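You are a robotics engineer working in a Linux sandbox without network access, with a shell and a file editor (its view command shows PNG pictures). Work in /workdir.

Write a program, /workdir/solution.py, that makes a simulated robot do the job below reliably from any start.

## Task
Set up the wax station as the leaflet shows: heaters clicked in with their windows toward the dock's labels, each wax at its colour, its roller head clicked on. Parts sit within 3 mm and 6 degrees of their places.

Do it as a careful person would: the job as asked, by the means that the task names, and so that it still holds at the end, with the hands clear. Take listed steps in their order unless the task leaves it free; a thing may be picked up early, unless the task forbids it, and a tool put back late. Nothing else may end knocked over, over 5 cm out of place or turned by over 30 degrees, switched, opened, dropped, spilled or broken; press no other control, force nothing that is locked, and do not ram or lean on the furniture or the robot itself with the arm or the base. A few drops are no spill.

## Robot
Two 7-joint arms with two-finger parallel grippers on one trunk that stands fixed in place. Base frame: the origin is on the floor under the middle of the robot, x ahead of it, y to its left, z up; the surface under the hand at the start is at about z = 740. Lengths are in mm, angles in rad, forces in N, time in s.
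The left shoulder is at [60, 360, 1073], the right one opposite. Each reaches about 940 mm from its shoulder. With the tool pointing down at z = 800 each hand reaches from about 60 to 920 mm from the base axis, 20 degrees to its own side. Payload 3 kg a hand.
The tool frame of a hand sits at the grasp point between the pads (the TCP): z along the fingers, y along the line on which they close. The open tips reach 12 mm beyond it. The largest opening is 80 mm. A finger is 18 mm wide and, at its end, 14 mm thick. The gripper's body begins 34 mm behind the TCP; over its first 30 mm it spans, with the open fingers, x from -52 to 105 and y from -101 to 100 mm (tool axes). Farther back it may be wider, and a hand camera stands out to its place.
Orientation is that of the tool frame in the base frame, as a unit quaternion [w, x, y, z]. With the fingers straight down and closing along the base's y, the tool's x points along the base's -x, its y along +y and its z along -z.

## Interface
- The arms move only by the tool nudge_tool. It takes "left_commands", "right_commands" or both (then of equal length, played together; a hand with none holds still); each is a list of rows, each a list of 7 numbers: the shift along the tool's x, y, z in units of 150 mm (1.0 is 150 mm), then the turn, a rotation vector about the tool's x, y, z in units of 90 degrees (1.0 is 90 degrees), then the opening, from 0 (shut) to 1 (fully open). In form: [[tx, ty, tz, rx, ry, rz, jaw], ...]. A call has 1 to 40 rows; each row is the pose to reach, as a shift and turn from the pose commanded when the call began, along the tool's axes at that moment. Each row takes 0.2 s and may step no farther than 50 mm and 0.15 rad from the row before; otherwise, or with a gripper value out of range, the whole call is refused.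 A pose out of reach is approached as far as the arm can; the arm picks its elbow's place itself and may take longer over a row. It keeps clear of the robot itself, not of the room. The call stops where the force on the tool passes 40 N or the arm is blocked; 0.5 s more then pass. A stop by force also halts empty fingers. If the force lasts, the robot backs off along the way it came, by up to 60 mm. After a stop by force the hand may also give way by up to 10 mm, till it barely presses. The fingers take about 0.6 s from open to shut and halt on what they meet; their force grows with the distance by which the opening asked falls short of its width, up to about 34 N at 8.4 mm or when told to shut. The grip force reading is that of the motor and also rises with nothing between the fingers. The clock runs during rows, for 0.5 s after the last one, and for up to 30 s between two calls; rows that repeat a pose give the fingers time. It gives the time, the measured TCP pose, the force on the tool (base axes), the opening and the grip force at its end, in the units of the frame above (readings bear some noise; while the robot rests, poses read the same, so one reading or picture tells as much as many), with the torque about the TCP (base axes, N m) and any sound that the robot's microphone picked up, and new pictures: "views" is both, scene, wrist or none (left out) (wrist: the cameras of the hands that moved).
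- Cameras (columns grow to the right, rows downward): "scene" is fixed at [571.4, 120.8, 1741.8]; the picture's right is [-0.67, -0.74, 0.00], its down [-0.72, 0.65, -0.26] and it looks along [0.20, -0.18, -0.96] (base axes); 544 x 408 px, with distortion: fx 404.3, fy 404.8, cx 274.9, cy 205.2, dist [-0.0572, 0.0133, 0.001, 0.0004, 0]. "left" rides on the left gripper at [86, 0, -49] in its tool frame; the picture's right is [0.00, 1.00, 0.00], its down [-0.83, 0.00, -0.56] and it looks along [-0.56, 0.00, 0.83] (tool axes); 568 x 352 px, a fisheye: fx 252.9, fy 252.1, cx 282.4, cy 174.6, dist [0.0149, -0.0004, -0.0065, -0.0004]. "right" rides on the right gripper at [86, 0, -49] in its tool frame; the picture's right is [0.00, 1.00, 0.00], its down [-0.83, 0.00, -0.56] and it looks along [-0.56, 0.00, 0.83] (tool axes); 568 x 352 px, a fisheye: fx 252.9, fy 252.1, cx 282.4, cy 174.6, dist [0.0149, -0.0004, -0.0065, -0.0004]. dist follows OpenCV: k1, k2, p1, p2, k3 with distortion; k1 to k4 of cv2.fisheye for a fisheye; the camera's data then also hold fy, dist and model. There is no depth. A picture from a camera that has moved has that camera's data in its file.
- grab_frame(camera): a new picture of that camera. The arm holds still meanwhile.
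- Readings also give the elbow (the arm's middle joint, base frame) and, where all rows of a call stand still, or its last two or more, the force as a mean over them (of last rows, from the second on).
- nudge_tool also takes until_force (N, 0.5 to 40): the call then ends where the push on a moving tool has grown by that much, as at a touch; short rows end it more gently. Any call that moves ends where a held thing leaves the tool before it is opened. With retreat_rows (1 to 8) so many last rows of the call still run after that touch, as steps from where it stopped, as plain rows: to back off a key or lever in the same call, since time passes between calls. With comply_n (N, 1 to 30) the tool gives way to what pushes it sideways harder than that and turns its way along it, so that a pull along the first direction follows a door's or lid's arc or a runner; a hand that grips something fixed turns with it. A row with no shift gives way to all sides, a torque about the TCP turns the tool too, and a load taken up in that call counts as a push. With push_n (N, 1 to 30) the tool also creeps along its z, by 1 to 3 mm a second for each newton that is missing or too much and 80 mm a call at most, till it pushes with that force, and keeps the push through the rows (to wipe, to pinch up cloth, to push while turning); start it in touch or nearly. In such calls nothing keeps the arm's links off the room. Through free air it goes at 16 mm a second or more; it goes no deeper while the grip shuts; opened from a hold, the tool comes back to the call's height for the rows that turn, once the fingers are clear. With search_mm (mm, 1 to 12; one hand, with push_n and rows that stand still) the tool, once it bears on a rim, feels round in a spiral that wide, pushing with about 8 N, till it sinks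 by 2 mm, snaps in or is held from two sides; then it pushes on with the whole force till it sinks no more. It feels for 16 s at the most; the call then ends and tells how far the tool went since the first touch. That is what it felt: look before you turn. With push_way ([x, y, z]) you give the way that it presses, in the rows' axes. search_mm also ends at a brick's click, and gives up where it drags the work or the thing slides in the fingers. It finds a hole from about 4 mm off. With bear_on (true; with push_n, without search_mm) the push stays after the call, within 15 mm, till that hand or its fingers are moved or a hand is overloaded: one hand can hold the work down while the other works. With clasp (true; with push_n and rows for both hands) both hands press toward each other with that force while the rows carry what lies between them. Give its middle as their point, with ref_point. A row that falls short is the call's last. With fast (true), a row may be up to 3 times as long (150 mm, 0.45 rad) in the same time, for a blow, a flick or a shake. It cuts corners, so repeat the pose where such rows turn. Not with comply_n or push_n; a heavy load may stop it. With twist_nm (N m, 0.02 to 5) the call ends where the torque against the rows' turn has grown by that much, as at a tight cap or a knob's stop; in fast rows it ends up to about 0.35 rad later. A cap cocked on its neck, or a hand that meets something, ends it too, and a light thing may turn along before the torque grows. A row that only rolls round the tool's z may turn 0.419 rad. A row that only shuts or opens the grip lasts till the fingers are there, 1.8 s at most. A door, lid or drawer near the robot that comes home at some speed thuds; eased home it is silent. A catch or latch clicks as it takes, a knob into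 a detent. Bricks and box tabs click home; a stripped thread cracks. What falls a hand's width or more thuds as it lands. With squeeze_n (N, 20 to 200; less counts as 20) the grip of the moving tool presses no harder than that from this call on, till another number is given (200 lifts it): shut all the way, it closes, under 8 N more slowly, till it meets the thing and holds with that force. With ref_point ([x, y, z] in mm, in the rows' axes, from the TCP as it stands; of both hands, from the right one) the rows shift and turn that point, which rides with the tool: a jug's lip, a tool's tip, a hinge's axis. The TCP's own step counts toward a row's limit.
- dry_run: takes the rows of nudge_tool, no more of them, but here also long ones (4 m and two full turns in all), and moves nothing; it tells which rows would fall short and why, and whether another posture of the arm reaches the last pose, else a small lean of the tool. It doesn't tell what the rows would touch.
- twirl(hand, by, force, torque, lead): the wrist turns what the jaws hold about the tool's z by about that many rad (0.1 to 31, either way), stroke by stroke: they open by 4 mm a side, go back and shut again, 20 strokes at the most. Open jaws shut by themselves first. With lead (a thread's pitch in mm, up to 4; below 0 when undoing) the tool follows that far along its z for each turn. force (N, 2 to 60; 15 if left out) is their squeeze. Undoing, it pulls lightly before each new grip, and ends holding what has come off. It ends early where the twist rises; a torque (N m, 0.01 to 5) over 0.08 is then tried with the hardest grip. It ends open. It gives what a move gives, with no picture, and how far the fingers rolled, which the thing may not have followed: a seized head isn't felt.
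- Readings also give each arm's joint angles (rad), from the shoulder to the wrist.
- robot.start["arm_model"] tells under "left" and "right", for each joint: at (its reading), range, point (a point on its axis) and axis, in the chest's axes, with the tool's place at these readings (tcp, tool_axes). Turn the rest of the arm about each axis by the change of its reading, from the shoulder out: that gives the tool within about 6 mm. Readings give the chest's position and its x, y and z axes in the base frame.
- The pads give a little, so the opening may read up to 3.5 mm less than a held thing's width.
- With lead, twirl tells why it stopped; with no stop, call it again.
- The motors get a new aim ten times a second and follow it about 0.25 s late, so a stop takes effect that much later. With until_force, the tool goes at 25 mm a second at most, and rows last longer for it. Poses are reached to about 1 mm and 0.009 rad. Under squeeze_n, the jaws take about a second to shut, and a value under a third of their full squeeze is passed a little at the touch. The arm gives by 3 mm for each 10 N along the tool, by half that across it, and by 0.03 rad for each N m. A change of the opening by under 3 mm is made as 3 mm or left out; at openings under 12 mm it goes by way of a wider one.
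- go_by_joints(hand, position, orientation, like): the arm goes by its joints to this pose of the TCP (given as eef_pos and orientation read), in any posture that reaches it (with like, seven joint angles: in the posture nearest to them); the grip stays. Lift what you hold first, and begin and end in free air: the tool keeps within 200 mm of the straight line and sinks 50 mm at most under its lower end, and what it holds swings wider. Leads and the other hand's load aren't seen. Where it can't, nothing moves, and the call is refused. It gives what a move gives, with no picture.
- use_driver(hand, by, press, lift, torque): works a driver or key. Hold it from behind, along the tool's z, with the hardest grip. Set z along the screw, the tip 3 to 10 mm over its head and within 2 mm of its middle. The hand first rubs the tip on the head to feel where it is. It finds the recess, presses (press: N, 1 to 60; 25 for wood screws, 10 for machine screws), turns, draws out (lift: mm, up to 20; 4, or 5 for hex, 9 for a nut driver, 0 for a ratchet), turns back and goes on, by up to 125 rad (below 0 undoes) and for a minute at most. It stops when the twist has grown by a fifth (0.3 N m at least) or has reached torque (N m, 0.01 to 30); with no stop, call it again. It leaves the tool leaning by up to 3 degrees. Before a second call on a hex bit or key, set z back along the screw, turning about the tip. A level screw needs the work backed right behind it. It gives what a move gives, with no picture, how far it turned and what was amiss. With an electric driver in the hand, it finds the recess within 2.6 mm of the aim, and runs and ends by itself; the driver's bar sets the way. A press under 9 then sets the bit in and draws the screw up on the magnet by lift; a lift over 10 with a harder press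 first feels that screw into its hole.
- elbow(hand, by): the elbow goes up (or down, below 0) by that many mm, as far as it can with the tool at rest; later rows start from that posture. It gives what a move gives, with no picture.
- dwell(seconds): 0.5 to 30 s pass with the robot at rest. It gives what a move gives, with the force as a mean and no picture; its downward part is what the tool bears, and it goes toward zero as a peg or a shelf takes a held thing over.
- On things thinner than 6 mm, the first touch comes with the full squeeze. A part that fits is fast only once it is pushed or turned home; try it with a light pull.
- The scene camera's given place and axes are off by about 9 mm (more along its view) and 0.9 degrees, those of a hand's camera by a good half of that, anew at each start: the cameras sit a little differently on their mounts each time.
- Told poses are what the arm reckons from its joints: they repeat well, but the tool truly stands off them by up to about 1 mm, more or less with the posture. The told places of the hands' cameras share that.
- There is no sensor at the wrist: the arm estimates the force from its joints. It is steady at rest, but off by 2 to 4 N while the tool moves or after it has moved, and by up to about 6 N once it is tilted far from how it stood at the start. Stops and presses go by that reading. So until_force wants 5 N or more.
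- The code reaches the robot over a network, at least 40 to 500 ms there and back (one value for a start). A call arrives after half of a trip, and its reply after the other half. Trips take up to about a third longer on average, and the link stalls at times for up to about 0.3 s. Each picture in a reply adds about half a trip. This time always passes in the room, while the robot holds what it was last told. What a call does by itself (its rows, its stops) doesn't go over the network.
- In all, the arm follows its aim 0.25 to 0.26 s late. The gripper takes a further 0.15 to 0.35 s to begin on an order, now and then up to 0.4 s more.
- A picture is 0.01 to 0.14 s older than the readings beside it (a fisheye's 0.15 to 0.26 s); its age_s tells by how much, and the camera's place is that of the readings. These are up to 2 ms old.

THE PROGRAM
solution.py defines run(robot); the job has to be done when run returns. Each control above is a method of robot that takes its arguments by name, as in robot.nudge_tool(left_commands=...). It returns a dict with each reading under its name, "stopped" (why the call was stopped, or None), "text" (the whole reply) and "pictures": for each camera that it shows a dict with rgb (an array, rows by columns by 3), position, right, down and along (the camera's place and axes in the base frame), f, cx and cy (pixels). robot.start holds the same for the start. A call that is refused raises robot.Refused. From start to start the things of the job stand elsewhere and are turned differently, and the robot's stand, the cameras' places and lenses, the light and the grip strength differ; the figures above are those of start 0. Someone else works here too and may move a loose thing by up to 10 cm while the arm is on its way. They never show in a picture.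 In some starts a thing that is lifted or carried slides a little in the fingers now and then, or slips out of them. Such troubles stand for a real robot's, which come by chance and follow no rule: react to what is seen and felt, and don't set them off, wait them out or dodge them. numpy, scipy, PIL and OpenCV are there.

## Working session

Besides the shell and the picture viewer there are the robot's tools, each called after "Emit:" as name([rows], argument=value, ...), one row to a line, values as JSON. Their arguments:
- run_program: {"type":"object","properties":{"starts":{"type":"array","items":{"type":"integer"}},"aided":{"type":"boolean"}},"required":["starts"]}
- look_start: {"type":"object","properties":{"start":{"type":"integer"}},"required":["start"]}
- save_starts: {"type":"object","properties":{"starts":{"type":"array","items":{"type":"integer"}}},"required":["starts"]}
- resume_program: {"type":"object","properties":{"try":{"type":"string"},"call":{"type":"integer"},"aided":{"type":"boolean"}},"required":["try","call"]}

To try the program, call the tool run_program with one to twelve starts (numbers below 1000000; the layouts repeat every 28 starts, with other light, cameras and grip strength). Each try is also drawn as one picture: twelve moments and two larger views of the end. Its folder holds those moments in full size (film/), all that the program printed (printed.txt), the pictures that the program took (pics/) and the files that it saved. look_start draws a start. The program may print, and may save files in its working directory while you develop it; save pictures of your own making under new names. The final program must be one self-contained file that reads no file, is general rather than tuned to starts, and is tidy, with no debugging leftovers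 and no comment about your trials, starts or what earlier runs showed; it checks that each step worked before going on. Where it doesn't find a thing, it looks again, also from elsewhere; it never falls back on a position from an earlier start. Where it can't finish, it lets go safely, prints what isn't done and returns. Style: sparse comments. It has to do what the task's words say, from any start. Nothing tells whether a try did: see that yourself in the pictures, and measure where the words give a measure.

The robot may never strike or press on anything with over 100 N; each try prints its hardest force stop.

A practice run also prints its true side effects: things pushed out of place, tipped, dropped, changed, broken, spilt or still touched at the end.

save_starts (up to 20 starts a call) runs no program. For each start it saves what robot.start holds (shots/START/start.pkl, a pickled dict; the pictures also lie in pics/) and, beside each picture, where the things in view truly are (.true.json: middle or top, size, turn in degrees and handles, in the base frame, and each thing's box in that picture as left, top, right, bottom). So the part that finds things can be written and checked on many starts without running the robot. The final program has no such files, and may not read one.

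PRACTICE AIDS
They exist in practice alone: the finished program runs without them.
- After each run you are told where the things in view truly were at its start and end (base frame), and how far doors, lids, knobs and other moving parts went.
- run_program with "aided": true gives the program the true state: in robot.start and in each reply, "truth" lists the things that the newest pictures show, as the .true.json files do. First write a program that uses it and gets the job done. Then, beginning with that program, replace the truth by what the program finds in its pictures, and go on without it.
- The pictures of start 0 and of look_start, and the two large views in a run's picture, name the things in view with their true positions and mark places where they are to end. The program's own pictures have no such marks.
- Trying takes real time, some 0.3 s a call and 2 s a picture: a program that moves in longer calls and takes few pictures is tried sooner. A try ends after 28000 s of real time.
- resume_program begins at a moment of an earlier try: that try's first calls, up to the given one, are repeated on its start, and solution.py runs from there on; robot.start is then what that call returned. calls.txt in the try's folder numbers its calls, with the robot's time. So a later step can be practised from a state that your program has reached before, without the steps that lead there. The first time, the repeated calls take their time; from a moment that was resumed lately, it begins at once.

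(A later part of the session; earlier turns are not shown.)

Emit:
run_program(starts=[424,425,426,427,428,429,430,431,432,433])

```text
start 424: the program ran to its end; ended at 1052 s after 592 calls; force stops 0; side effects: none; picture: runs/038_start424/film.png
truly, at the start (base frame, mm): wax heater dock middle [855.0, 20.0, 766.0], turned -90.0 degrees; honey wax cartridge middle [722.0, -375.0, 752.0], turned 143.0 degrees; clear roller cover middle [735.0, 130.0, 772.0], turned -86.0 degrees; rose wax cartridge middle [855.0, -242.0, 806.0], turned -86.0 degrees; clear roller cover middle [720.0, 44.0, 772.0], turned 131.0 degrees; aloe wax cartridge middle [697.0, -273.0, 806.0], turned -150.0 degrees; clear roller cover middle [751.0, -42.0, 772.0], turned 83.0 degrees; after wax oil bottle middle [670.0, -140.0, 804.0], turned -90.0 degrees; roll-on heater middle [675.0, 275.0, 798.0], turned -82.0 degrees; yellow roller head middle [655.0, 60.0, 762.0], turned -85.0 degrees; roll-on heater middle [765.0, 263.0, 798.0], turned -95.0 degrees; pink roller head middle [655.0, -30.0, 762.0], turned -98.0 degrees; roll-on heater middle [855.0, 275.0, 798.0], turned -87.0 degrees; green roller head middle [655.0, 150.0, 762.0], turned -90.0 degrees; wax station board middle [770.0, 20.0, 744.0], turned -90.0 degrees
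truly, at the end (base frame, mm): wax heater dock middle [855.0, 20.0, 766.0], turned -90.0 degrees; honey wax cartridge middle [860.0, 125.0, 832.0], turned -90.0 degrees; clear roller cover middle [860.0, 125.0, 890.0], turned -90.0 degrees; rose wax cartridge middle [860.0, 50.0, 832.0], turned -90.0 degrees; clear roller cover middle [860.0, -25.0, 890.0], turned -91.0 degrees; aloe wax cartridge middle [860.0, -25.0, 832.0], turned -90.0 degrees; clear roller cover middle [860.0, 50.0, 890.0], turned 90.0 degrees; after wax oil bottle middle [861.0, -95.0, 822.0], turned 90.0 degrees; roll-on heater middle [860.0, -25.0, 816.0], turned -91.0 degrees; yellow roller head middle [860.0, 125.0, 896.0], turned -91.0 degrees; roll-on heater middle [860.0, 125.0, 816.0], turned -90.0 degrees; pink roller head middle [860.0, 50.0, 896.0], turned -90.0 degrees; roll-on heater middle [860.0, 50.0, 816.0], turned -90.0 degrees; green roller head middle [860.0, -25.0, 896.0], turned -91.0 degrees; scrap tray middle [885.0, -375.0, 752.0], turned -90.0 degrees

start 425: the program ran to its end; ended at 889 s after 505 calls; force stops 0; side effects: none; picture: runs/038_start425/film.png
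truly, at the start (base frame, mm): wax heater dock middle [855.0, -30.0, 766.0], turned -90.0 degrees; honey wax cartridge middle [774.0, -323.0, 806.0], turned -41.0 degrees; clear roller cover middle [735.0, 80.0, 772.0], turned -86.0 degrees; rose wax cartridge middle [855.0, -292.0, 806.0], turned -86.0 degrees; clear roller cover middle [735.0, -20.0, 772.0], turned -93.0 degrees; aloe wax cartridge middle [675.0, -280.0, 806.0], turned -81.0 degrees; clear roller cover middle [733.0, -104.0, 772.0], turned 64.0 degrees; after wax oil bottle middle [670.0, -190.0, 804.0], turned -90.0 degrees; roll-on heater middle [675.0, 225.0, 798.0], turned -82.0 degrees; yellow roller head middle [655.0, 10.0, 762.0], turned -85.0 degrees; roll-on heater middle [765.0, 213.0, 798.0], turned -95.0 degrees; pink roller head middle [655.0, -80.0, 762.0], turned -98.0 degrees; roll-on heater middle [855.0, 225.0, 798.0], turned -87.0 degrees; green roller head middle [655.0, 100.0, 762.0], turned -90.0 degrees
truly, at the end (base frame, mm): wax heater dock middle [855.0, -30.0, 766.0], turned -90.0 degrees; honey wax cartridge middle [860.0, 75.0, 832.0], turned -91.0 degrees; clear roller cover middle [861.0, 75.0, 890.0], turned -91.0 degrees; rose wax cartridge middle [860.0, 1.0, 832.0], turned -90.0 degrees; clear roller cover middle [861.0, 1.0, 890.0], turned -90.0 degrees; aloe wax cartridge middle [860.0, -75.0, 832.0], turned -90.0 degrees; clear roller cover middle [860.0, -76.0, 890.0], turned 90.0 degrees; after wax oil bottle middle [861.0, -145.0, 822.0], turned 90.0 degrees; roll-on heater middle [860.0, -75.0, 816.0], turned -90.0 degrees; yellow roller head middle [860.0, 75.0, 896.0], turned -91.0 degrees; roll-on heater middle [860.0, 75.0, 816.0], turned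 -90.0 degrees; pink roller head middle [860.0, 1.0, 896.0], turned -90.0 degrees; roll-on heater middle [860.0, 0.0, 816.0], turned -90.0 degrees; green roller head middle [860.0, -75.0, 896.0], turned -91.0 degrees; scrap tray middle [885.0, -425.0, 752.0], turned -90.0 degrees

start 426: the program ran to its end; ended at 831 s after 423 calls; force stops 0; side effects: none; picture: runs/038_start426/film.png
truly, at the start (base frame, mm): wax heater dock middle [855.0, -30.0, 766.0], turned -90.0 degrees; honey wax cartridge middle [768.0, -325.0, 806.0], turned 80.0 degrees; clear roller cover middle [735.0, 80.0, 772.0], turned -86.0 degrees; rose wax cartridge middle [855.0, -292.0, 806.0], turned -86.0 degrees; clear roller cover middle [735.0, -20.0, 772.0], turned -93.0 degrees; aloe wax cartridge middle [694.0, -332.0, 806.0], turned 12.0 degrees; clear roller cover middle [717.0, -94.0, 772.0], turned 52.0 degrees; after wax oil bottle middle [670.0, -190.0, 804.0], turned -90.0 degrees; roll-on heater middle [675.0, 225.0, 798.0], turned -82.0 degrees; yellow roller head middle [655.0, 10.0, 762.0], turned -85.0 degrees; roll-on heater middle [765.0, 213.0, 798.0], turned -95.0 degrees; pink roller head middle [655.0, -80.0, 762.0], turned -98.0 degrees; roll-on heater middle [855.0, 225.0, 798.0], turned -87.0 degrees; green roller head middle [655.0, 100.0, 762.0], turned -90.0 degrees; wax station board middle [770.0, -30.0, 744.0], turned -90.0 degrees
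truly, at the end (base frame, mm): wax heater dock middle [855.0, -30.0, 766.0], turned -90.0 degrees; honey wax cartridge middle [860.0, 75.0, 832.0], turned -90.0 degrees; clear roller cover middle [859.0, 76.0, 890.0], turned -90.0 degrees; rose wax cartridge middle [860.0, 0.0, 832.0], turned -90.0 degrees; clear roller cover middle [859.0, 1.0, 890.0], turned -90.0 degrees; aloe wax cartridge middle [860.0, -75.0, 832.0], turned 90.0 degrees; clear roller cover middle [860.0, -76.0, 890.0], turned 90.0 degrees; after wax oil bottle middle [860.0, -145.0, 822.0], turned 90.0 degrees; roll-on heater middle [860.0, -75.0, 816.0], turned -90.0 degrees; yellow roller head middle [860.0, 75.0, 896.0], turned -90.0 degrees; roll-on heater middle [860.0, 75.0, 816.0], turned -90.0 degrees; pink roller head middle [860.0, 0.0, 896.0], turned -90.0 degrees; roll-on heater middle [860.0, 0.0, 816.0], turned -90.0 degrees; green roller head middle [860.0, -75.0, 896.0], turned -90.0 degrees; scrap tray middle [885.0, -425.0, 752.0], turned -90.0 degrees

start 427: the program ran to its end; ended at 1100 s after 607 calls; force stops 0; side effects: none; picture: runs/038_start427/film.png
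truly, at the start (base frame, mm): wax heater dock middle [855.0, 20.0, 766.0], turned -90.0 degrees; honey wax cartridge middle [717.0, -233.0, 806.0], turned 57.0 degrees; clear roller cover middle [735.0, 130.0, 772.0], turned -86.0 degrees; rose wax cartridge middle [855.0, -242.0, 806.0], turned -86.0 degrees; clear roller cover middle [718.0, 7.0, 772.0], turned 13.0 degrees; aloe wax cartridge middle [660.0, -367.0, 752.0], turned -28.0 degrees; clear roller cover middle [740.0, -78.0, 772.0], turned 2.0 degrees; after wax oil bottle middle [670.0, -140.0, 804.0], turned -90.0 degrees; roll-on heater middle [675.0, 275.0, 798.0], turned -82.0 degrees; yellow roller head middle [655.0, 60.0, 762.0], turned -85.0 degrees; roll-on heater middle [765.0, 263.0, 798.0], turned -95.0 degrees; pink roller head middle [655.0, -30.0, 762.0], turned -98.0 degrees; roll-on heater middle [855.0, 275.0, 798.0], turned -87.0 degrees; green roller head middle [655.0, 150.0, 762.0], turned -90.0 degrees; wax station board middle [770.0, 20.0, 744.0], turned -90.0 degrees
truly, at the end (base frame, mm): wax heater dock middle [855.0, 20.0, 766.0], turned -90.0 degrees; honey wax cartridge middle [860.0, 126.0, 832.0], turned 90.0 degrees; clear roller cover middle [860.0, 126.0, 890.0], turned -91.0 degrees; rose wax cartridge middle [860.0, 50.0, 832.0], turned -90.0 degrees; clear roller cover middle [860.0, 50.0, 890.0], turned 90.0 degrees; aloe wax cartridge middle [860.0, -25.0, 832.0], turned 90.0 degrees; clear roller cover middle [860.0, -25.0, 890.0], turned 89.0 degrees; after wax oil bottle middle [860.0, -95.0, 822.0], turned -90.0 degrees; roll-on heater middle [860.0, -25.0, 816.0], turned -90.0 degrees; yellow roller head middle [860.0, 126.0, 896.0], turned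 -90.0 degrees; roll-on heater middle [860.0, 125.0, 816.0], turned -90.0 degrees; pink roller head middle [860.0, 50.0, 896.0], turned -91.0 degrees; roll-on heater middle [860.0, 50.0, 816.0], turned -90.0 degrees; green roller head middle [860.0, -25.0, 896.0], turned -89.0 degrees; scrap tray middle [885.0, -375.0, 752.0], turned -90.0 degrees

start 428: the program ran to its end; ended at 911 s after 522 calls; force stops 0; side effects: none; picture: runs/038_start428/film.png
truly, at the start (base frame, mm): wax heater dock middle [855.0, 20.0, 766.0], turned -90.0 degrees; honey wax cartridge middle [779.0, -287.0, 806.0], turned 113.0 degrees; clear roller cover middle [735.0, 130.0, 772.0], turned -86.0 degrees; rose wax cartridge middle [855.0, -242.0, 806.0], turned -86.0 degrees; clear roller cover middle [755.0, 23.0, 772.0], turned 15.0 degrees; aloe wax cartridge middle [651.0, -289.0, 806.0], turned 6.0 degrees; clear roller cover middle [730.0, -31.0, 772.0], turned -173.0 degrees; after wax oil bottle middle [670.0, -140.0, 804.0], turned -90.0 degrees; roll-on heater middle [675.0, 275.0, 798.0], turned -82.0 degrees; yellow roller head middle [655.0, 60.0, 762.0], turned -85.0 degrees; roll-on heater middle [765.0, 263.0, 798.0], turned -95.0 degrees; pink roller head middle [655.0, -30.0, 762.0], turned -98.0 degrees; roll-on heater middle [855.0, 275.0, 798.0], turned -87.0 degrees; green roller head middle [655.0, 150.0, 762.0], turned -90.0 degrees; wax station board middle [770.0, 20.0, 744.0], turned -90.0 degrees; scrap tray middle [885.0, -375.0, 752.0], turned -90.0 degrees
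truly, at the end (base frame, mm): wax heater dock middle [855.0, 20.0, 766.0], turned -90.0 degrees; honey wax cartridge middle [860.0, 124.0, 832.0], turned 90.0 degrees; clear roller cover middle [860.0, 125.0, 890.0], turned -90.0 degrees; rose wax cartridge middle [860.0, 50.0, 832.0], turned -90.0 degrees; clear roller cover middle [859.0, -24.0, 890.0], turned 90.0 degrees; aloe wax cartridge middle [860.0, -25.0, 832.0], turned -90.0 degrees; clear roller cover middle [861.0, 50.0, 890.0], turned -90.0 degrees; after wax oil bottle middle [860.0, -95.0, 822.0], turned -90.0 degrees; roll-on heater middle [860.0, -25.0, 816.0], turned -90.0 degrees; yellow roller head middle [860.0, 124.0, 896.0], turned -90.0 degrees; roll-on heater middle [860.0, 125.0, 816.0], turned -90.0 degrees; pink roller head middle [860.0, 50.0, 896.0], turned -89.0 degrees; roll-on heater middle [860.0, 50.0, 816.0], turned -90.0 degrees; green roller head middle [860.0, -25.0, 896.0], turned -90.0 degrees; scrap tray middle [885.0, -375.0, 752.0], turned -90.0 degrees

start 429: the program ran to its end; ended at 943 s after 542 calls; force stops 0; side effects: none; picture: runs/038_start429/film.png
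truly, at the start (base frame, mm): wax heater dock middle [855.0, -30.0, 766.0], turned -90.0 degrees; honey wax cartridge middle [765.0, -280.0, 806.0], turned -96.0 degrees; clear roller cover middle [735.0, 80.0, 772.0], turned -86.0 degrees; rose wax cartridge middle [855.0, -292.0, 806.0], turned -86.0 degrees; clear roller cover middle [743.0, 13.0, 772.0], turned -14.0 degrees; aloe wax cartridge middle [691.0, -324.0, 806.0], turned 30.0 degrees; clear roller cover middle [735.0, -120.0, 772.0], turned -83.0 degrees; after wax oil bottle middle [670.0, -190.0, 804.0], turned -90.0 degrees; roll-on heater middle [675.0, 225.0, 798.0], turned -82.0 degrees; yellow roller head middle [655.0, 10.0, 762.0], turned -85.0 degrees; roll-on heater middle [765.0, 213.0, 798.0], turned -95.0 degrees; pink roller head middle [655.0, -80.0, 762.0], turned -98.0 degrees; roll-on heater middle [855.0, 225.0, 798.0], turned -87.0 degrees; green roller head middle [655.0, 100.0, 762.0], turned -90.0 degrees; wax station board middle [770.0, -30.0, 744.0], turned -90.0 degrees
truly, at the end (base frame, mm): wax heater dock middle [855.0, -30.0, 766.0], turned -90.0 degrees; honey wax cartridge middle [860.0, 75.0, 832.0], turned -90.0 degrees; clear roller cover middle [861.0, 1.0, 890.0], turned -90.0 degrees; rose wax cartridge middle [860.0, 0.0, 832.0], turned -90.0 degrees; clear roller cover middle [860.0, -74.0, 890.0], turned 91.0 degrees; aloe wax cartridge middle [860.0, -75.0, 832.0], turned 90.0 degrees; clear roller cover middle [859.0, 76.0, 890.0], turned -90.0 degrees; after wax oil bottle middle [860.0, -144.0, 822.0], turned -99.0 degrees; roll-on heater middle [860.0, -75.0, 816.0], turned -90.0 degrees; yellow roller head middle [860.0, 75.0, 896.0], turned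 -90.0 degrees; roll-on heater middle [860.0, 75.0, 816.0], turned -90.0 degrees; pink roller head middle [860.0, 0.0, 896.0], turned -90.0 degrees; roll-on heater middle [860.0, 0.0, 816.0], turned -90.0 degrees; green roller head middle [860.0, -75.0, 896.0], turned -90.0 degrees; scrap tray middle [885.0, -425.0, 752.0], turned -90.0 degrees

start 430: the program ran to its end; ended at 900 s after 462 calls; force stops 0; side effects: none; picture: runs/038_start430/film.png
truly, at the start (base frame, mm): wax heater dock middle [855.0, 20.0, 766.0], turned -90.0 degrees; honey wax cartridge middle [711.0, -291.0, 806.0], turned 178.0 degrees; clear roller cover middle [735.0, 130.0, 772.0], turned -86.0 degrees; rose wax cartridge middle [855.0, -242.0, 806.0], turned -86.0 degrees; clear roller cover middle [735.0, 30.0, 772.0], turned -93.0 degrees; aloe wax cartridge middle [675.0, -230.0, 806.0], turned -81.0 degrees; clear roller cover middle [735.0, -70.0, 772.0], turned -83.0 degrees; after wax oil bottle middle [670.0, -140.0, 804.0], turned -90.0 degrees; roll-on heater middle [675.0, 275.0, 798.0], turned -82.0 degrees; yellow roller head middle [655.0, 60.0, 762.0], turned -85.0 degrees; roll-on heater middle [765.0, 263.0, 798.0], turned -95.0 degrees; pink roller head middle [655.0, -30.0, 762.0], turned -98.0 degrees; roll-on heater middle [855.0, 275.0, 798.0], turned -87.0 degrees; green roller head middle [655.0, 150.0, 762.0], turned -90.0 degrees; wax station board middle [770.0, 20.0, 744.0], turned -90.0 degrees
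truly, at the end (base frame, mm): wax heater dock middle [855.0, 20.0, 766.0], turned -90.0 degrees; honey wax cartridge middle [860.0, 125.0, 832.0], turned -90.0 degrees; clear roller cover middle [860.0, 51.0, 890.0], turned -90.0 degrees; rose wax cartridge middle [860.0, 50.0, 832.0], turned -90.0 degrees; clear roller cover middle [860.0, 126.0, 890.0], turned -90.0 degrees; aloe wax cartridge middle [860.0, -25.0, 832.0], turned -90.0 degrees; clear roller cover middle [860.0, -25.0, 890.0], turned -90.0 degrees; after wax oil bottle middle [861.0, -95.0, 822.0], turned -90.0 degrees; roll-on heater middle [860.0, -25.0, 816.0], turned -90.0 degrees; yellow roller head middle [860.0, 125.0, 896.0], turned -90.0 degrees; roll-on heater middle [860.0, 125.0, 816.0], turned -90.0 degrees; pink roller head middle [860.0, 50.0, 896.0], turned -90.0 degrees; roll-on heater middle [860.0, 50.0, 816.0], turned -90.0 degrees; green roller head middle [860.0, -25.0, 896.0], turned -90.0 degrees; scrap tray middle [885.0, -375.0, 752.0], turned -90.0 degrees

start 431: the program ran to its end; ended at 890 s after 436 calls; force stops 0; side effects: none; picture: runs/038_start431/film.png
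truly, at the start (base frame, mm): wax heater dock middle [848.0, -45.0, 766.0], turned -89.0 degrees; honey wax cartridge middle [726.0, -410.0, 798.0], turned -36.0 degrees; clear roller cover middle [727.0, 63.0, 772.0], turned -85.0 degrees; rose wax cartridge middle [851.0, -307.0, 806.0], turned -85.0 degrees; clear roller cover middle [728.0, -52.0, 772.0], turned 148.0 degrees; aloe wax cartridge middle [657.0, -458.0, 765.0], turned 93.0 degrees; clear roller cover middle [729.0, -137.0, 772.0], turned -82.0 degrees; after wax oil bottle middle [665.0, -207.0, 804.0], turned -89.0 degrees; roll-on heater middle [665.0, 208.0, 798.0], turned -81.0 degrees; yellow roller head middle [647.0, -7.0, 762.0], turned -84.0 degrees; roll-on heater middle [755.0, 197.0, 798.0], turned -94.0 degrees; pink roller head middle [648.0, -97.0, 762.0], turned -97.0 degrees; roll-on heater middle [845.0, 210.0, 798.0], turned -86.0 degrees; green roller head middle [646.0, 83.0, 762.0], turned -89.0 degrees; wax station board middle [763.0, -46.0, 744.0], turned -89.0 degrees
truly, at the end (base frame, mm): wax heater dock middle [848.0, -45.0, 766.0], turned -89.0 degrees; honey wax cartridge middle [852.0, 60.0, 832.0], turned 90.0 degrees; clear roller cover middle [852.0, 59.0, 890.0], turned -90.0 degrees; rose wax cartridge middle [852.0, -15.0, 832.0], turned -89.0 degrees; clear roller cover middle [852.0, -14.0, 890.0], turned 91.0 degrees; aloe wax cartridge middle [853.0, -91.0, 832.0], turned -89.0 degrees; clear roller cover middle [854.0, -91.0, 890.0], turned -89.0 degrees; after wax oil bottle middle [855.0, -160.0, 822.0], turned 91.0 degrees; roll-on heater middle [853.0, -90.0, 816.0], turned -89.0 degrees; yellow roller head middle [852.0, 60.0, 896.0],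 turned -89.0 degrees; roll-on heater middle [852.0, 60.0, 816.0], turned -90.0 degrees; pink roller head middle [852.0, -15.0, 896.0], turned -90.0 degrees; roll-on heater middle [853.0, -15.0, 816.0], turned -89.0 degrees; green roller head middle [853.0, -91.0, 896.0], turned -89.0 degrees; scrap tray middle [885.0, -475.0, 752.0], turned -90.0 degrees

start 432: the program ran to its end; ended at 824 s after 480 calls; force stops 0; side effects: none; picture: runs/038_start432/film.png
truly, at the start (base frame, mm): wax heater dock middle [855.0, 20.0, 766.0], turned -90.0 degrees; honey wax cartridge middle [659.0, -291.0, 806.0], turned 57.0 degrees; clear roller cover middle [735.0, 130.0, 772.0], turned -86.0 degrees; rose wax cartridge middle [855.0, -242.0, 806.0], turned -86.0 degrees; clear roller cover middle [735.0, 30.0, 772.0], turned -93.0 degrees; aloe wax cartridge middle [755.0, -287.0, 806.0], turned -11.0 degrees; clear roller cover middle [710.0, -74.0, 772.0], turned -95.0 degrees; after wax oil bottle middle [670.0, -140.0, 804.0], turned -90.0 degrees; roll-on heater middle [675.0, 275.0, 798.0], turned -82.0 degrees; yellow roller head middle [655.0, 60.0, 762.0], turned -85.0 degrees; roll-on heater middle [765.0, 263.0, 798.0], turned -95.0 degrees; pink roller head middle [655.0, -30.0, 762.0], turned -98.0 degrees; roll-on heater middle [855.0, 275.0, 798.0], turned -87.0 degrees; green roller head middle [655.0, 150.0, 762.0], turned -90.0 degrees; wax station board middle [770.0, 20.0, 744.0], turned -90.0 degrees
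truly, at the end (base frame, mm): wax heater dock middle [855.0, 20.0, 766.0], turned -90.0 degrees; honey wax cartridge middle [860.0, 125.0, 832.0], turned 89.0 degrees; clear roller cover middle [860.0, 50.0, 890.0], turned -90.0 degrees; rose wax cartridge middle [860.0, 50.0, 832.0], turned -90.0 degrees; clear roller cover middle [860.0, 126.0, 890.0], turned -91.0 degrees; aloe wax cartridge middle [860.0, -25.0, 832.0], turned 90.0 degrees; clear roller cover middle [860.0, -24.0, 890.0], turned 90.0 degrees; after wax oil bottle middle [860.0, -95.0, 822.0], turned -89.0 degrees; roll-on heater middle [860.0, -25.0, 816.0], turned -90.0 degrees; yellow roller head middle [860.0, 125.0, 896.0], turned -91.0 degrees; roll-on heater middle [860.0, 125.0, 816.0], turned -91.0 degrees; pink roller head middle [860.0, 50.0, 896.0], turned -91.0 degrees; roll-on heater middle [860.0, 50.0, 816.0], turned -90.0 degrees; green roller head middle [860.0, -25.0, 896.0], turned -91.0 degrees; scrap tray middle [885.0, -375.0, 752.0], turned -90.0 degrees

start 433: the program ran to its end; ended at 813 s after 438 calls; force stops 0; side effects: none; picture: runs/038_start433/film.png
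truly, at the start (base frame, mm): wax heater dock middle [845.0, 21.0, 766.0], turned -90.0 degrees; honey wax cartridge middle [773.0, -254.0, 806.0], turned -12.0 degrees; clear roller cover middle [725.0, 131.0, 772.0], turned -86.0 degrees; rose wax cartridge middle [844.0, -241.0, 806.0], turned -86.0 degrees; clear roller cover middle [703.0, 7.0, 772.0], turned -116.0 degrees; aloe wax cartridge middle [674.0, -239.0, 806.0], turned -32.0 degrees; clear roller cover middle [740.0, -68.0, 772.0], turned 38.0 degrees; after wax oil bottle middle [660.0, -138.0, 804.0], turned -90.0 degrees; roll-on heater middle [666.0, 277.0, 798.0], turned -82.0 degrees; yellow roller head middle [645.0, 62.0, 762.0], turned -85.0 degrees; roll-on heater middle [756.0, 264.0, 798.0], turned -95.0 degrees; pink roller head middle [645.0, -28.0, 762.0], turned -98.0 degrees; roll-on heater middle [846.0, 276.0, 798.0], turned -87.0 degrees; green roller head middle [646.0, 152.0, 762.0], turned -90.0 degrees; wax station board middle [760.0, 21.0, 744.0], turned -90.0 degrees
truly, at the end (base frame, mm): wax heater dock middle [845.0, 21.0, 766.0], turned -90.0 degrees; honey wax cartridge middle [850.0, 126.0, 832.0], turned -90.0 degrees; clear roller cover middle [850.0, 126.0, 890.0], turned -90.0 degrees; rose wax cartridge middle [850.0, 51.0, 832.0], turned -90.0 degrees; clear roller cover middle [851.0, 52.0, 890.0], turned -90.0 degrees; aloe wax cartridge middle [850.0, -24.0, 832.0], turned 89.0 degrees; clear roller cover middle [850.0, -25.0, 890.0], turned 89.0 degrees; after wax oil bottle middle [850.0, -94.0, 822.0], turned 91.0 degrees; roll-on heater middle [850.0, -24.0, 816.0], turned -91.0 degrees; yellow roller head middle [850.0, 126.0, 896.0], turned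 -91.0 degrees; roll-on heater middle [851.0, 126.0, 816.0], turned -90.0 degrees; pink roller head middle [850.0, 51.0, 896.0], turned -90.0 degrees; roll-on heater middle [850.0, 51.0, 816.0], turned -90.0 degrees; green roller head middle [850.0, -24.0, 896.0], turned -91.0 degrees; scrap tray middle [885.0, -375.0, 752.0], turned -90.0 degrees
```

```bash
cd /workdir; for s in 424 425 426 427 428 429 430 431 432 433; do echo "## $s $(cat runs/038_start$s/printed.txt | head -3 | cut -c1-100)"; dev/ev 038_start$s 140 | head -14; done; dev/lg 038_start429 170 | awk '/===== bottle/{on=1} on' | grep -v '^    [lr] ' | head -20
```

```text
## 424 
===== wax yellow
!! things aren't where they were
search aloe wax 0.57 at [697 -272 805] yaw -150 tilt 0
search oil bottle 0.58 at [670 -139 803] yaw -90 tilt 0
plan honey wax right c10 az -97 t 7^ L577 -> az -90 t 5^ L611 h79 to [745 -367 751] lying skew 0
search honey wax 0.62 at [730 -378 751] yaw -35 tilt 91
plan honey wax right c7 az 53 t 46^ L534 -> az 40 t 45v L678 h86 to [715 219 747] up skew 0
!! things aren't where they were
search aloe wax 0.63 at [698 -272 805] yaw -152 tilt 0
NOTE shove honey wax right [808 -380 764] [753 -380 764] [0 0 -1 ]
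!! no way was found 
search honey wax 0.59 at [711 -373 751] yaw -34 tilt 91
plan honey wax right c11 az 47 t 27v L529 -> az 0 t 65^ L696 h59 to [715 219 747] up skew 0
plan honey wax left c0 az 0 t 35^ L495 -> az -0 t 35^ L653 h90 SEAT
## 425 
===== heater green
!! the heater slipped out at [695 180 822]
search heater 0.91 at [687 198 797] yaw 98 tilt 0
plan heater right c0 az 8 t 40^ L668 -> az 0 t 40^ L664 h86 SEAT
===== heater yellow
!! the heater slipped out at [781 163 824]
search heater 0.51 at [798 187 800 ] yaw 87 tilt 23
plan heater left c2 az -2 t 17^ L631 -> az 0 t 40^ L663 h86 SEAT
===== wax yellow
search honey wax 0.75 at [769 -321 805] yaw 140 tilt 0
plan honey wax right c4 az -40 t 25^ L567 -> az 10 t 25^ L686 h88 to [714 169 747] up skew 0
plan honey wax left c1 az 100 t 40^ L671 -> az -0 t 40^ L661 h90 SEAT
 in hand honey wax 0.74 0.91 SLID change [-0 1 -0] [1 0 0] at [794 74 931] yaw -90 tilt 1
## 426 
## 427 
===== cover green
search cover 0.36 at [760 -44 772] yaw -163 tilt 0
plan cover right c0 az 17 t 5v L666 -> az 50 t 5v L658 h47 to [730 -5 748] up skew 0
!! things aren't where they were
search cover 0.40 at [763 -44 772] yaw -162 tilt 0
plan cover right c1 az 18 t 5v L672 -> az 50 t 5v L661 h24 to [730 -5 748] up skew 0
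!! things aren't where they were
search cover 0.37 at [766 -42 772] yaw 18 tilt 0
plan cover right c2 az 18 t 15v L642 -> az 50 t 15v L658 h47 to [730 54 748] up skew 0
!! things aren't where they were
search cover 0.39 at [766 -41 772] yaw 18 tilt 0
plan cover right c3 az 18 t 15v L646 -> az 50 t 15v L661 h24 to [730 54 748] up skew 0
!! things aren't where they were
plan cover left c31 az 13 t 25v L673 -> az 60 t 65^ L553 h7 to [703 273 776] lying skew 15
## 428 
===== wax pink
!! things aren't where they were
search oil bottle 0.51 at [669 -140 804] yaw -90 tilt 0
plan rose wax left c3 az 0 t 45^ L657 -> az -0 t 45^ L666 h90 SEAT
!! things aren't where they were
search oil bottle 0.60 at [669 -140 804] yaw -90 tilt 0
plan rose wax right c9 az 0 t 45^ L565 -> az -0 t 45^ L710 h90 SEAT
===== head green
!! things aren't where they were
search green head 0.78 at [670 198 762] yaw 87 tilt 0
plan green head right c0 az -3 t 40^ L682 -> az 0 t 40^ L677 h18 SEAT
## 429 
===== wax yellow
!! things aren't where they were
search cover 0.60 at [734 -119 772] yaw 97 tilt 0
plan honey wax right c1 az -6 t 5^ L605 -> az -0 t 5^ L673 h89 to [775 -55 748] up skew 0
plan honey wax left c0 az -0 t 40^ L651 -> az -0 t 40^ L662 h90 SEAT
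===== wax pink
!! the rose wax slipped out at [843 -240 817]
search rose wax 0.55 at [850 -273 806] yaw 94 tilt 0
plan rose wax right c2 az 4 t 40^ L610 -> az 0 t 40^ L690 h90 SEAT
===== cover pink
!! things aren't where they were
search cover 0.57 at [744 140 772] yaw 88 tilt 0
plan cover right c0 az -2 t 45^ L683 -> az 0 t 45^ L679 h47 SEAT
===== bottle blue
## 430 
## 431 
## 432 
===== cover green
!! things aren't where they were
search cover 0.63 at [709 -72 771] yaw 85 tilt 0
plan cover left c2 az -95 t 45v L650 -> az -70 t 45v L590 h44 to [730 25 747] up skew 0
!! things aren't where they were
search cover 0.66 at [709 -72 771] yaw 85 tilt 0
plan cover left c2 az -95 t 15v L674 -> az 30 t 15v L670 h47 to [730 -34 747] up skew 0
plan cover right c0 az -60 t 40^ L669 -> az -0 t 40^ L676 h47 SEAT
## 433 
===== head pink
!! the pink head wasn't gripped
search pink head 0.77 at [618 -13 762] yaw 85 tilt 0
plan pink head left c0 az -5 t 35^ L524 -> az -1 t 35^ L665 h18 SEAT
===== bottle blue
 CHECKPOINT 469
plan oil bottle right c9.4 az-105 t 45^ L645 -> az 75 t 45^ L688 h80 SEAT
 before grip oil bottle 0.47 shown 1.00 moved [0.1 1.3 0. ] at [670.2 -188.6 804.2] yaw 165 tilt 0
 before grip oil bottle 0.56 shown 1.00 moved [0.2 -0.8 0. ] at [670.4 -189.4 804.2] yaw 165 tilt 0
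SETBACK the oil bottle slipped out at [798.3 -176.8 821.7]
SETBACK the oil bottle slipped out
 CHECKPOINT 483
search oil bottle 0.53 at [735.9 -152.9 766.6] yaw -90 tilt 94
 oriented [0. 0.] at [735.9 -152.9 766.6] yaw -90 tilt 94
plan oil bottle left c9.8 az -0 t 49^ L671 -> az -50 t 45v L665 h76 to [730.3 -175.6 748.2] up skew 0
 before grip oil bottle 0.89 shown 1.00 moved [1.1 -1.5 -0.4] at [737.1 -154.5 765.4] yaw -90 tilt 95
 before grip oil bottle 0.76 shown 0.99 moved [-2.2 -0.6 -1.9] at [734.7 -155.2 765.8] yaw -90 tilt 93
 in hand oil bottle 0.61 0.64 change [0.4 -2.6 0.5] [-0. -0.1 0. ] at [732.3 -177.4 825.1] yaw 40 tilt 0
 CHECKPOINT 510
plan oil bottle right c13.1 az 10 t 45^ L504 -> az 15 t 45^ L630 h110 SEAT
 before grip oil bottle 0.48 shown 1.00 moved [0.3 -1.9 0. ] at [730.6 -177.5 804.2] yaw -80 tilt 0
 before grip oil bottle 0.53 shown 1.00 moved [-0.1 1.1 0. ] at [730.4 -176.3 804.2] yaw -80 tilt 0
 in hand oil bottle 0.31 0.78 SLID change [-0.2 -3.1 -3.1] [-0.9 0.1 -0. ] at [792.4 -144.6 858.5] yaw -75 tilt 1
 seat seen 0.77 [0.6 -0.4 0. ] [-0. 0. -0.3]
```

```bash
cd /workdir; dev/lg 038_start427 170 | awk '/===== cover/{on=1} on' | grep -v '^    [lr] ' | grep -v "oriented" | head -75
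```

```text
===== cover yellow
 CHECKPOINT 326
plan cover left c0.7 az 3 t 35^ L550 -> az 0 t 35^ L647 h47 SEAT
 before grip cover 0.80 shown 1.00 moved [0.9 -0.7 0. ] at [735.7 129. 772.2] yaw -87 tilt 0
 before grip cover 0.88 shown 1.00 moved [0.1 0.4 0. ] at [735.8 129.3 772.2] yaw -86 tilt 0
 in hand cover 0.88 0.94 change [0.2 0.1 1. ] [0. -0.1 0.1] at [813.5 123.6 942.2] yaw -90 tilt 0
 seat seen 0.75 [-0.1 -0.1 0. ] [-0. 0. -1.1]
 lowered: left 1.5 
 released: left 1.5 False 
 in seat cover 0.0 0.75 0.50 [-0.6 0.1 0.6]
===== cover pink
 CHECKPOINT 347
plan cover left c0.2 az -77 t 5v L651 -> az 0 t 5v L637 h47 to [730.3 54.7 748.2] up skew 0
 before grip cover 0.81 shown 1.00 moved [1. -0.8 0. ] at [719.1 6.3 772.2] yaw 13 tilt 0
 before grip cover 0.50 shown 1.00 moved [2.2 -3. 0. ] at [721.3 3.4 772.2] yaw 13 tilt 0
 in hand cover 0.53 0.89 SLID change [0.4 5. 0.8] [1.4 -0.2 0. ] at [726.3 55.6 793.8] yaw 90 tilt 1
 clings? 0.15 rests 0.92
 CHECKPOINT 365
plan cover left c0.0 az 0 t 40^ L569 -> az -1 t 40^ L664 h47 SEAT
 before grip cover 0.78 shown 1.00 moved [1.4 -1.7 0. ] at [731.7 53.1 772.2] yaw -90 tilt 0
 before grip cover 0.88 shown 1.00 moved [-0.2 1. 0. ] at [731.5 54.1 772.2] yaw -90 tilt 0
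 in hand cover 0.94 0.97 change [0.2 -0.7 1. ] [0. 0. 0.3] at [812. 49.7 943.4] yaw -90 tilt 0
 seat seen 0.73 [-0.3 1.5 -0. ] [-0. -0. -0.2]
 lowered: left 1.1 
 released: left 1.1 False 
 in seat cover 0.0 0.78 0.50 [-0.4 0. 0.5]
===== cover green
 CHECKPOINT 385
plan cover right c0.7 az 2 t 5v L636 -> az 50 t 5v L658 h47 to [730.3 -5.3 748.2] up skew 0
 before grip cover 0.84 shown 1.00 moved [0.2 -0.7 0. ] at [740.3 -78.9 772.2] yaw 2 tilt 0
 before grip cover 0.86 shown 1.00 moved [-0.5 1. 0. ] at [739.8 -78. 772.2] yaw 2 tilt 0
SETBACK the cover slipped out
 CHECKPOINT 399
 confirm oil bottle 0.66 at [671. -140.3 804.2] yaw -90 tilt 0
search cover 0.36 at [760.2 -44.7 772.2] yaw -163 tilt 0
plan cover right c0.5 az 17 t 5v L666 -> az 50 t 5v L658 h47 to [730.3 -5.3 748.2] up skew 0
 before grip cover 0.54 shown 1.00 moved [3.6 -1. 0. ] at [763.8 -45.7 772.2] yaw 15 tilt 0
 before grip cover 0.18 shown 1.00 moved [-4.1 -0.1 0. ] at [759.7 -45.8 772.2] yaw 16 tilt 0
SETBACK things aren't where they were
 CHECKPOINT 417
search cover 0.40 at [763. -44.2 772.2] yaw -162 tilt 0
plan cover right c0.5 az 18 t 5v L669 -> az 50 t 5v L658 h47 to [730.3 -5.3 748.2] up skew 0
plan cover right c1.0 az 18 t 5v L672 -> az 50 t 5v L661 h24 to [730.3 -5.3 748.2] up skew 0
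 before grip cover 0.57 shown 1.00 moved [1. -0.6 0. ] at [764. -44.7 772.2] yaw 14 tilt 0
 before grip cover 0.16 shown 1.00 moved [-4.3 -0.9 0. ] at [759.7 -45.6 772.2] yaw 15 tilt 0
SETBACK things aren't where they were
 CHECKPOINT 435
search cover 0.37 at [766.9 -42.1 772.2] yaw 18 tilt 0
plan cover right c0.5 az 18 t 5v L673 -> az 50 t 5v L658 h47 to [730.3 -5.3 748.2] up skew 0
plan cover right c1.5 az 18 t 5v L676 -> az 50 t 5v L661 h24 to [730.3 -5.3 748.2] up skew 0
plan cover right c2.6 az 18 t 15v L642 -> az 50 t 15v L658 h47 to [730.3 54.7 748.2] up skew 0
 before grip cover 0.52 shown 1.00 moved [-2.8 -2.9 0. ] at [764.1 -44.9 772.2] yaw 14 tilt 0
 before grip cover 0.26 shown 1.00 moved [5. 0.9 0. ] at [769.1 -44. 772.2] yaw 9 tilt 0
SETBACK things aren't where they were
 CHECKPOINT 453
search cover 0.39 at [766.6 -41.9 772.2] yaw 18 tilt 0
plan cover right c0.5 az 18 t 5v L673 -> az 50 t 5v L658 h47 to [730.3 -5.3 748.2] up skew 0
plan cover right c1.5 az 18 t 5v L676 -> az 50 t 5v L661 h24 to [730.3 -5.3 748.2] up skew 0
plan cover right c2.6 az 18 t 15v L642 -> az 50 t 15v L658 h47 to [730.3 54.7 748.2] up skew 0
plan cover right c3.1 az 18 t 15v L646 -> az 50 t 15v L661 h24 to [730.3 54.7 748.2] up skew 0
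 before grip cover 0.51 shown 1.00 moved [-4.4 -3.4 47.7] at [762.1 -45.4 771.9] yaw 14 tilt 180
SETBACK things aren't where they were
 CHECKPOINT 469
plan cover left c31.2 az 13 t 25v L673 -> az 60 t 65^ L553 h7 to [703.3 273.9 776.1] lying skew 15
 before grip cover 0.55 shown 0.93 moved [-2.9 2. 1. ] at [763. -42.7 773.2] yaw -160 tilt 171
 before grip cover 0.19 shown 1.00 moved [4.1 0.3 2.1] at [767. -41.9 775.3] yaw -166 tilt 171
SETBACK things aren't where they were
 CHECKPOINT 478
search cover 0.36 at [763.5 -43.1 772.2] yaw -162 tilt 0
plan cover right c0.5 az 18 t 5v L670 -> az 50 t 5v L658 h47 to [730.3 -5.3 748.2] up skew 0
plan cover right c1.0 az 18 t 5v L673 -> az 50 t 5v L661 h24 to [730.3 -5.3 748.2] up skew 0
plan cover right c2.6 az 18 t 15v L639 -> az 50 t 15v L658 h47 to [730.3 54.7 748.2] up skew 0
plan cover right c3.7 az 18 t 15v L643 -> az 50 t 15v L661 h24 to [730.3 54.7 748.2] up skew 0
plan cover left c4.0 az 18 t 15v L694 -> az 50 t 15v L641 h47 to [730.3 54.7 748.2] up skew 0
 before grip cover 0.48 shown 1.00 moved [0.6 -1.2 0. ] at [764.1 -44.3 772.2] yaw 15 tilt 0
```

```bash
cd /workdir; for s in 424 428 432; do echo "## $s"; dev/lg 038_start$s 150 | grep -v '^    [lr] ' | grep -B5 "aren't where" | cut -c1-140; done
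```

```text
## 424
plan honey wax right c7.8 az 51 t 46^ L523 -> az -20 t 45v L563 h86 to [700.3 -20.3 747.5] up skew 0
 before grip honey wax 0.90 shown 1.00 moved [-0.3 1.2 -0.4] at [723.1 -375.4 752.4] yaw -37 tilt 90
 before grip honey wax 0.39 shown 1.00 moved [-0. 0.1 -0.5] at [723. -375.3 751.7] yaw -37 tilt 90
 doubt aloe wax -0.99 0.40
 doubt oil bottle -1.00 0.10
SETBACK things aren't where they were
--
 oriented [0. 0.] at [730.3 -378.5 751.1] yaw -35 tilt 91
plan honey wax right c7.5 az 53 t 46^ L534 -> az 40 t 45v L678 h86 to [715.1 219.7 747.5] up skew 0
 before grip honey wax 0.91 shown 1.00 moved [-0.4 0.1 0.9] at [729.9 -378.4 752.3] yaw -35 tilt 90
 before grip honey wax 0.45 shown 1.00 moved [0.9 -0.2 -0.5] at [730.8 -378.5 752.4] yaw -35 tilt 90
 doubt aloe wax -1.00 0.46
SETBACK things aren't where they were
--
 CHECKPOINT 338
plan yellow roller head left c2.6 az 5 t 35^ L520 -> az -1 t 35^ L650 h18 SEAT
 before grip yellow roller head 0.81 shown 1.00 moved [0.3 0.1 0. ] at [654.9 59.9 761.4] yaw -85 tilt 0
 before grip yellow roller head 0.60 shown 1.00 moved [0.3 -1. 0. ] at [655.2 59. 761.4] yaw -85 tilt 0
 doubt cover -0.95 0.47
SETBACK things aren't where they were
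--
plan cover left c3.8 az -42 t 35v L601 -> az -70 t 35v L599 h45 to [730.3 24.7 747.5] up skew 0
plan cover left c3.9 az -42 t 45v L592 -> az -70 t 45v L590 h44 to [730.3 24.7 747.5] up skew 0
 before grip cover 0.48 shown 0.02 moved [0.4 0.4 0. ] at [766.4 50. 771.5] yaw -42 tilt 0
 before grip cover 0.24 shown 1.00 moved [0. 0.3 0. ] at [766.4 50.4 771.5] yaw -41 tilt 0
 doubt oil bottle 0.24 0.32
SETBACK things aren't where they were
## 428
plan rose wax left c0.9 az -0 t 35^ L668 -> az -0 t 35^ L679 h90 SEAT
 before grip rose wax 0.75 shown 1.00 moved [1. -0.4 0. ] at [761.6 -95.1 806.2] yaw -90 tilt 0
 doubt oil bottle 0.16 0.25
 before grip rose wax 0.74 shown 1.00 moved [-0.4 0.6 0. ] at [761.3 -94.5 806.2] yaw -90 tilt 0
 doubt oil bottle -0.41 0.18
SETBACK things aren't where they were
--
plan rose wax left c1.2 az 0 t 40^ L662 -> az -0 t 40^ L671 h90 SEAT
plan rose wax left c2.7 az 0 t 30^ L676 -> az -0 t 30^ L688 h90 SEAT
plan rose wax left c3.5 az 0 t 45^ L657 -> az -0 t 45^ L666 h90 SEAT
 before grip rose wax 0.71 shown 1.00 moved [-0.3 0.2 0. ] at [761.1 -94.2 806.2] yaw -90 tilt 0
 doubt oil bottle -0.44 0.12
SETBACK things aren't where they were
--
===== head green
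 CHECKPOINT 347
plan green roller head right c0.0 az -0 t 40^ L636 -> az 0 t 40^ L677 h18 SEAT
 before grip green roller head 0.86 shown 1.00 moved [0. -1. 0.] at [656. 149.8 762.1] yaw -90 tilt 0
 before grip green roller head 0.00 shown 1.00 moved [3.7 2.7 0. ] at [659.7 152.5 762.1] yaw -93 tilt 0
SETBACK things aren't where they were
## 432
 CHECKPOINT 375
plan cover left c2.5 az -94 t 35v L654 -> az -70 t 35v L599 h45 to [730.3 25.3 747.7] up skew 0
 before grip cover 0.84 shown 0.44 moved [0.6 -0.9 0. ] at [710.6 -74.6 771.7] yaw -95 tilt 0
 before grip cover 0.09 shown 1.00 moved [-0.4 -0.1 0. ] at [710.1 -74.7 771.7] yaw -94 tilt 0
 doubt oil bottle 0.20 0.28
SETBACK things aren't where they were
--
plan cover left c2.5 az -95 t 35v L654 -> az -70 t 35v L599 h45 to [730.3 25.3 747.7] up skew 0
plan cover left c2.5 az -95 t 45v L650 -> az -70 t 45v L590 h44 to [730.3 25.3 747.7] up skew 0
 before grip cover 0.00 shown 0.02 moved [0. 0. 0.] at [709.7 -72.3 771.7] yaw -95 tilt 0
 before grip cover 0.05 shown 1.00 moved [0.3 -2.6 0. ] at [710. -74.9 771.7] yaw -95 tilt 0
 doubt oil bottle 0.15 0.29
SETBACK things aren't where they were
```

```bash
cd /workdir; cat dev/debug.py | cut -c1-220; cat dev/mont.py
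```

```text
import pickle, atexit, sys as _sys
np.set_printoptions(precision=1, suppress=True, linewidth=220)
DBG = dict(truth={}, shots=[], robot=None, fine=[], last=[])
def log(*a, level=0):
    line = ' '.join(str(x) for x in a)
    open('fine.txt', 'a').write(line + '\n')
    pass
def fmt(T):
    v = untwist(T); return '%s %s' % (v[:3], np.degrees(v[3:]))
def _match(shape, name):
    k = {'dock': 'dock', 'heater': 'roll-on', 'cover': 'cover', 'bottle': 'bottle', 'tray': 'tray'}.get(shape.kind)
    if shape.kind == 'wax': k = WAXES[shape.colour] + ' wax'
    if shape.kind == 'head': k = shape.colour + ' roller'
    return k in name
def compare(shape, T):
    if T is None: return 'none'
    m = apply(T, shape.middle); L = [t for t in DBG['last'] + list(DBG['truth'].values()) if _match(shape, t['name'])]
    tilt = np.degrees(np.arccos(np.clip(T[2, 2], -1, 1)))
    s = 'at %s yaw %.0f tilt %.0f' % (m, heading(T[:3, 0]), tilt)
    if not L: return s
    t = min(L, key=lambda t: np.linalg.norm(m - t['centre']))
    return s + ' | true-me %s yaw %.0f tilt %s' % (t['centre'] - m, t['yaw'], t['tilt'])
def truth_of(arm, shape, T):
    if not DBG['truth']: return ''
    DBG['robot'].grab_frame(camera=arm.name)
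    return compare(shape, T)
def describe(m):
    f = lambda T: 'az%4.0f t%3.0f%s L%.0f' % (heading(T[:3, 2]), np.degrees(np.arccos(-T[2, 2])), '^' if T[2, 0] > 0 else 'v', np.linalg.norm(wrists(m.arm, T[None])[0] - m.arm.shoulder))
    return '%s c%.1f %s -> %s h%.0f %s' % (m.arm.name, m.cost, f(m.start @ m.grasp), f(m.end @ m.grasp), m.grasp[2, 3], 'SEAT' if m.seats else 'to %s %s skew %d' % (m.end[:3, 3], 'up' if is_upright(m.end) else 'lying', m
class spy:
    def __init__(s, robot):
        s.r = robot; DBG['robot'] = s; s.open = {h: robot.start[h + '_opening'] for h in ('left', 'right')}; s.n = 0
    def __getattr__(s, n): return getattr(s.r, n)
    def nudge_tool(s, **k):
        r = s.r.nudge_tool(**k); s.n += 1
        for h in s.open: s.open[h] = r[h + '_opening']
        return r
    def go_by_joints(s, **k):
        s.n += 1; return s.r.go_by_joints(**k)
    def dry_run(s, **k):
        s.n += 1; r = s.r.dry_run(**k)
        if 'every row is in reach' not in r: log('    dry run:', r['text'][:300])
        return r
    def grab_frame(s, camera):
        r = s.r.grab_frame(camera=camera); s.n += 1
        DBG['last'] = r.get('truth') or []
        for t in DBG['last']: DBG['truth'][(t['name'], tuple(t['centre']))] = t
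        log('    [shot %d call %d]' % (len(DBG['shots']), s.n), level=1)
        DBG['shots'].append(0)
        with open('shots.pk', 'ab') as f:
            pickle.dump(dict(cam=camera, pic=r['pictures'][camera], truth=r.get('truth'), read={camera + '_opening': s.open[camera]}), f)
        return r
def checkpoint(job):
    sc = job.scene; P = sc.parts
    st = dict(site=sc.site, dock=sc.dock, parts=[{k: v for k, v in p.__dict__.items() if k != 'shape'} for p in P],
              stacks={c: {k: P.index(p) for k, p in s.items()} for c, s in job.stacks.items()},
              cams=[a.camera.error for a in job.arms], jaws=[a.jaw for a in job.arms], tools=[a.tool for a in job.arms])
    DBG['robot'].dwell(seconds=0.5); DBG['robot'].n += 1
    pickle.dump(st, open('state_%d.pk' % DBG['robot'].n, 'wb')); log('  CHECKPOINT', DBG['robot'].n, level=1)
def restore(job):
    if DBG['robot'].start['clock'] < 1: return False
    import base64
    st = pickle.loads(base64.b64decode(RESUME[1])); DBG['robot'].n = RESUME[0]
    print('restored', [a.tool[:3, 3] - T[:3, 3] for a, T in zip(job.arms, st['tools'])])
    job.scene = sc = Scene(st['site']); sc.dock = st['dock']
    for p, d in zip(sc.parts, st['parts']): p.__dict__.update(d)
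    job.stacks = {c: {k: sc.parts[i] for k, i in s.items()} for c, s in st['stacks'].items()}
    for a, e, j in zip(job.arms, st['cams'], st['jaws']): a.camera.error, a.jaw = e, j
    return True
STOP_AT = None
import sys, cv2, numpy as np
def mont(files, out, cols=2, scale=1.0, labels=None):
    ims=[cv2.imread(f) if isinstance(f,str) else f for f in files]
    ims=[cv2.resize(i,None,fx=scale,fy=scale,interpolation=cv2.INTER_CUBIC) for i in ims]
    h=max(i.shape[0] for i in ims); w=max(i.shape[1] for i in ims)
    rows=(len(ims)+cols-1)//cols
    M=np.zeros((rows*h,cols*w,3),np.uint8)
    for k,i in enumerate(ims):
        r,c=divmod(k,cols); M[r*h:r*h+i.shape[0],c*w:c*w+i.shape[1]]=i
        if labels: cv2.putText(M,str(labels[k]),(c*w+3,r*h+14),0,0.5,(0,255,255),1)
    cv2.imwrite(out,M)
if __name__=='__main__':
    mont(sys.argv[4:],sys.argv[1],int(sys.argv[2]),float(sys.argv[3]),[f.split('/')[-1][:-4] for f in sys.argv[4:]])
```

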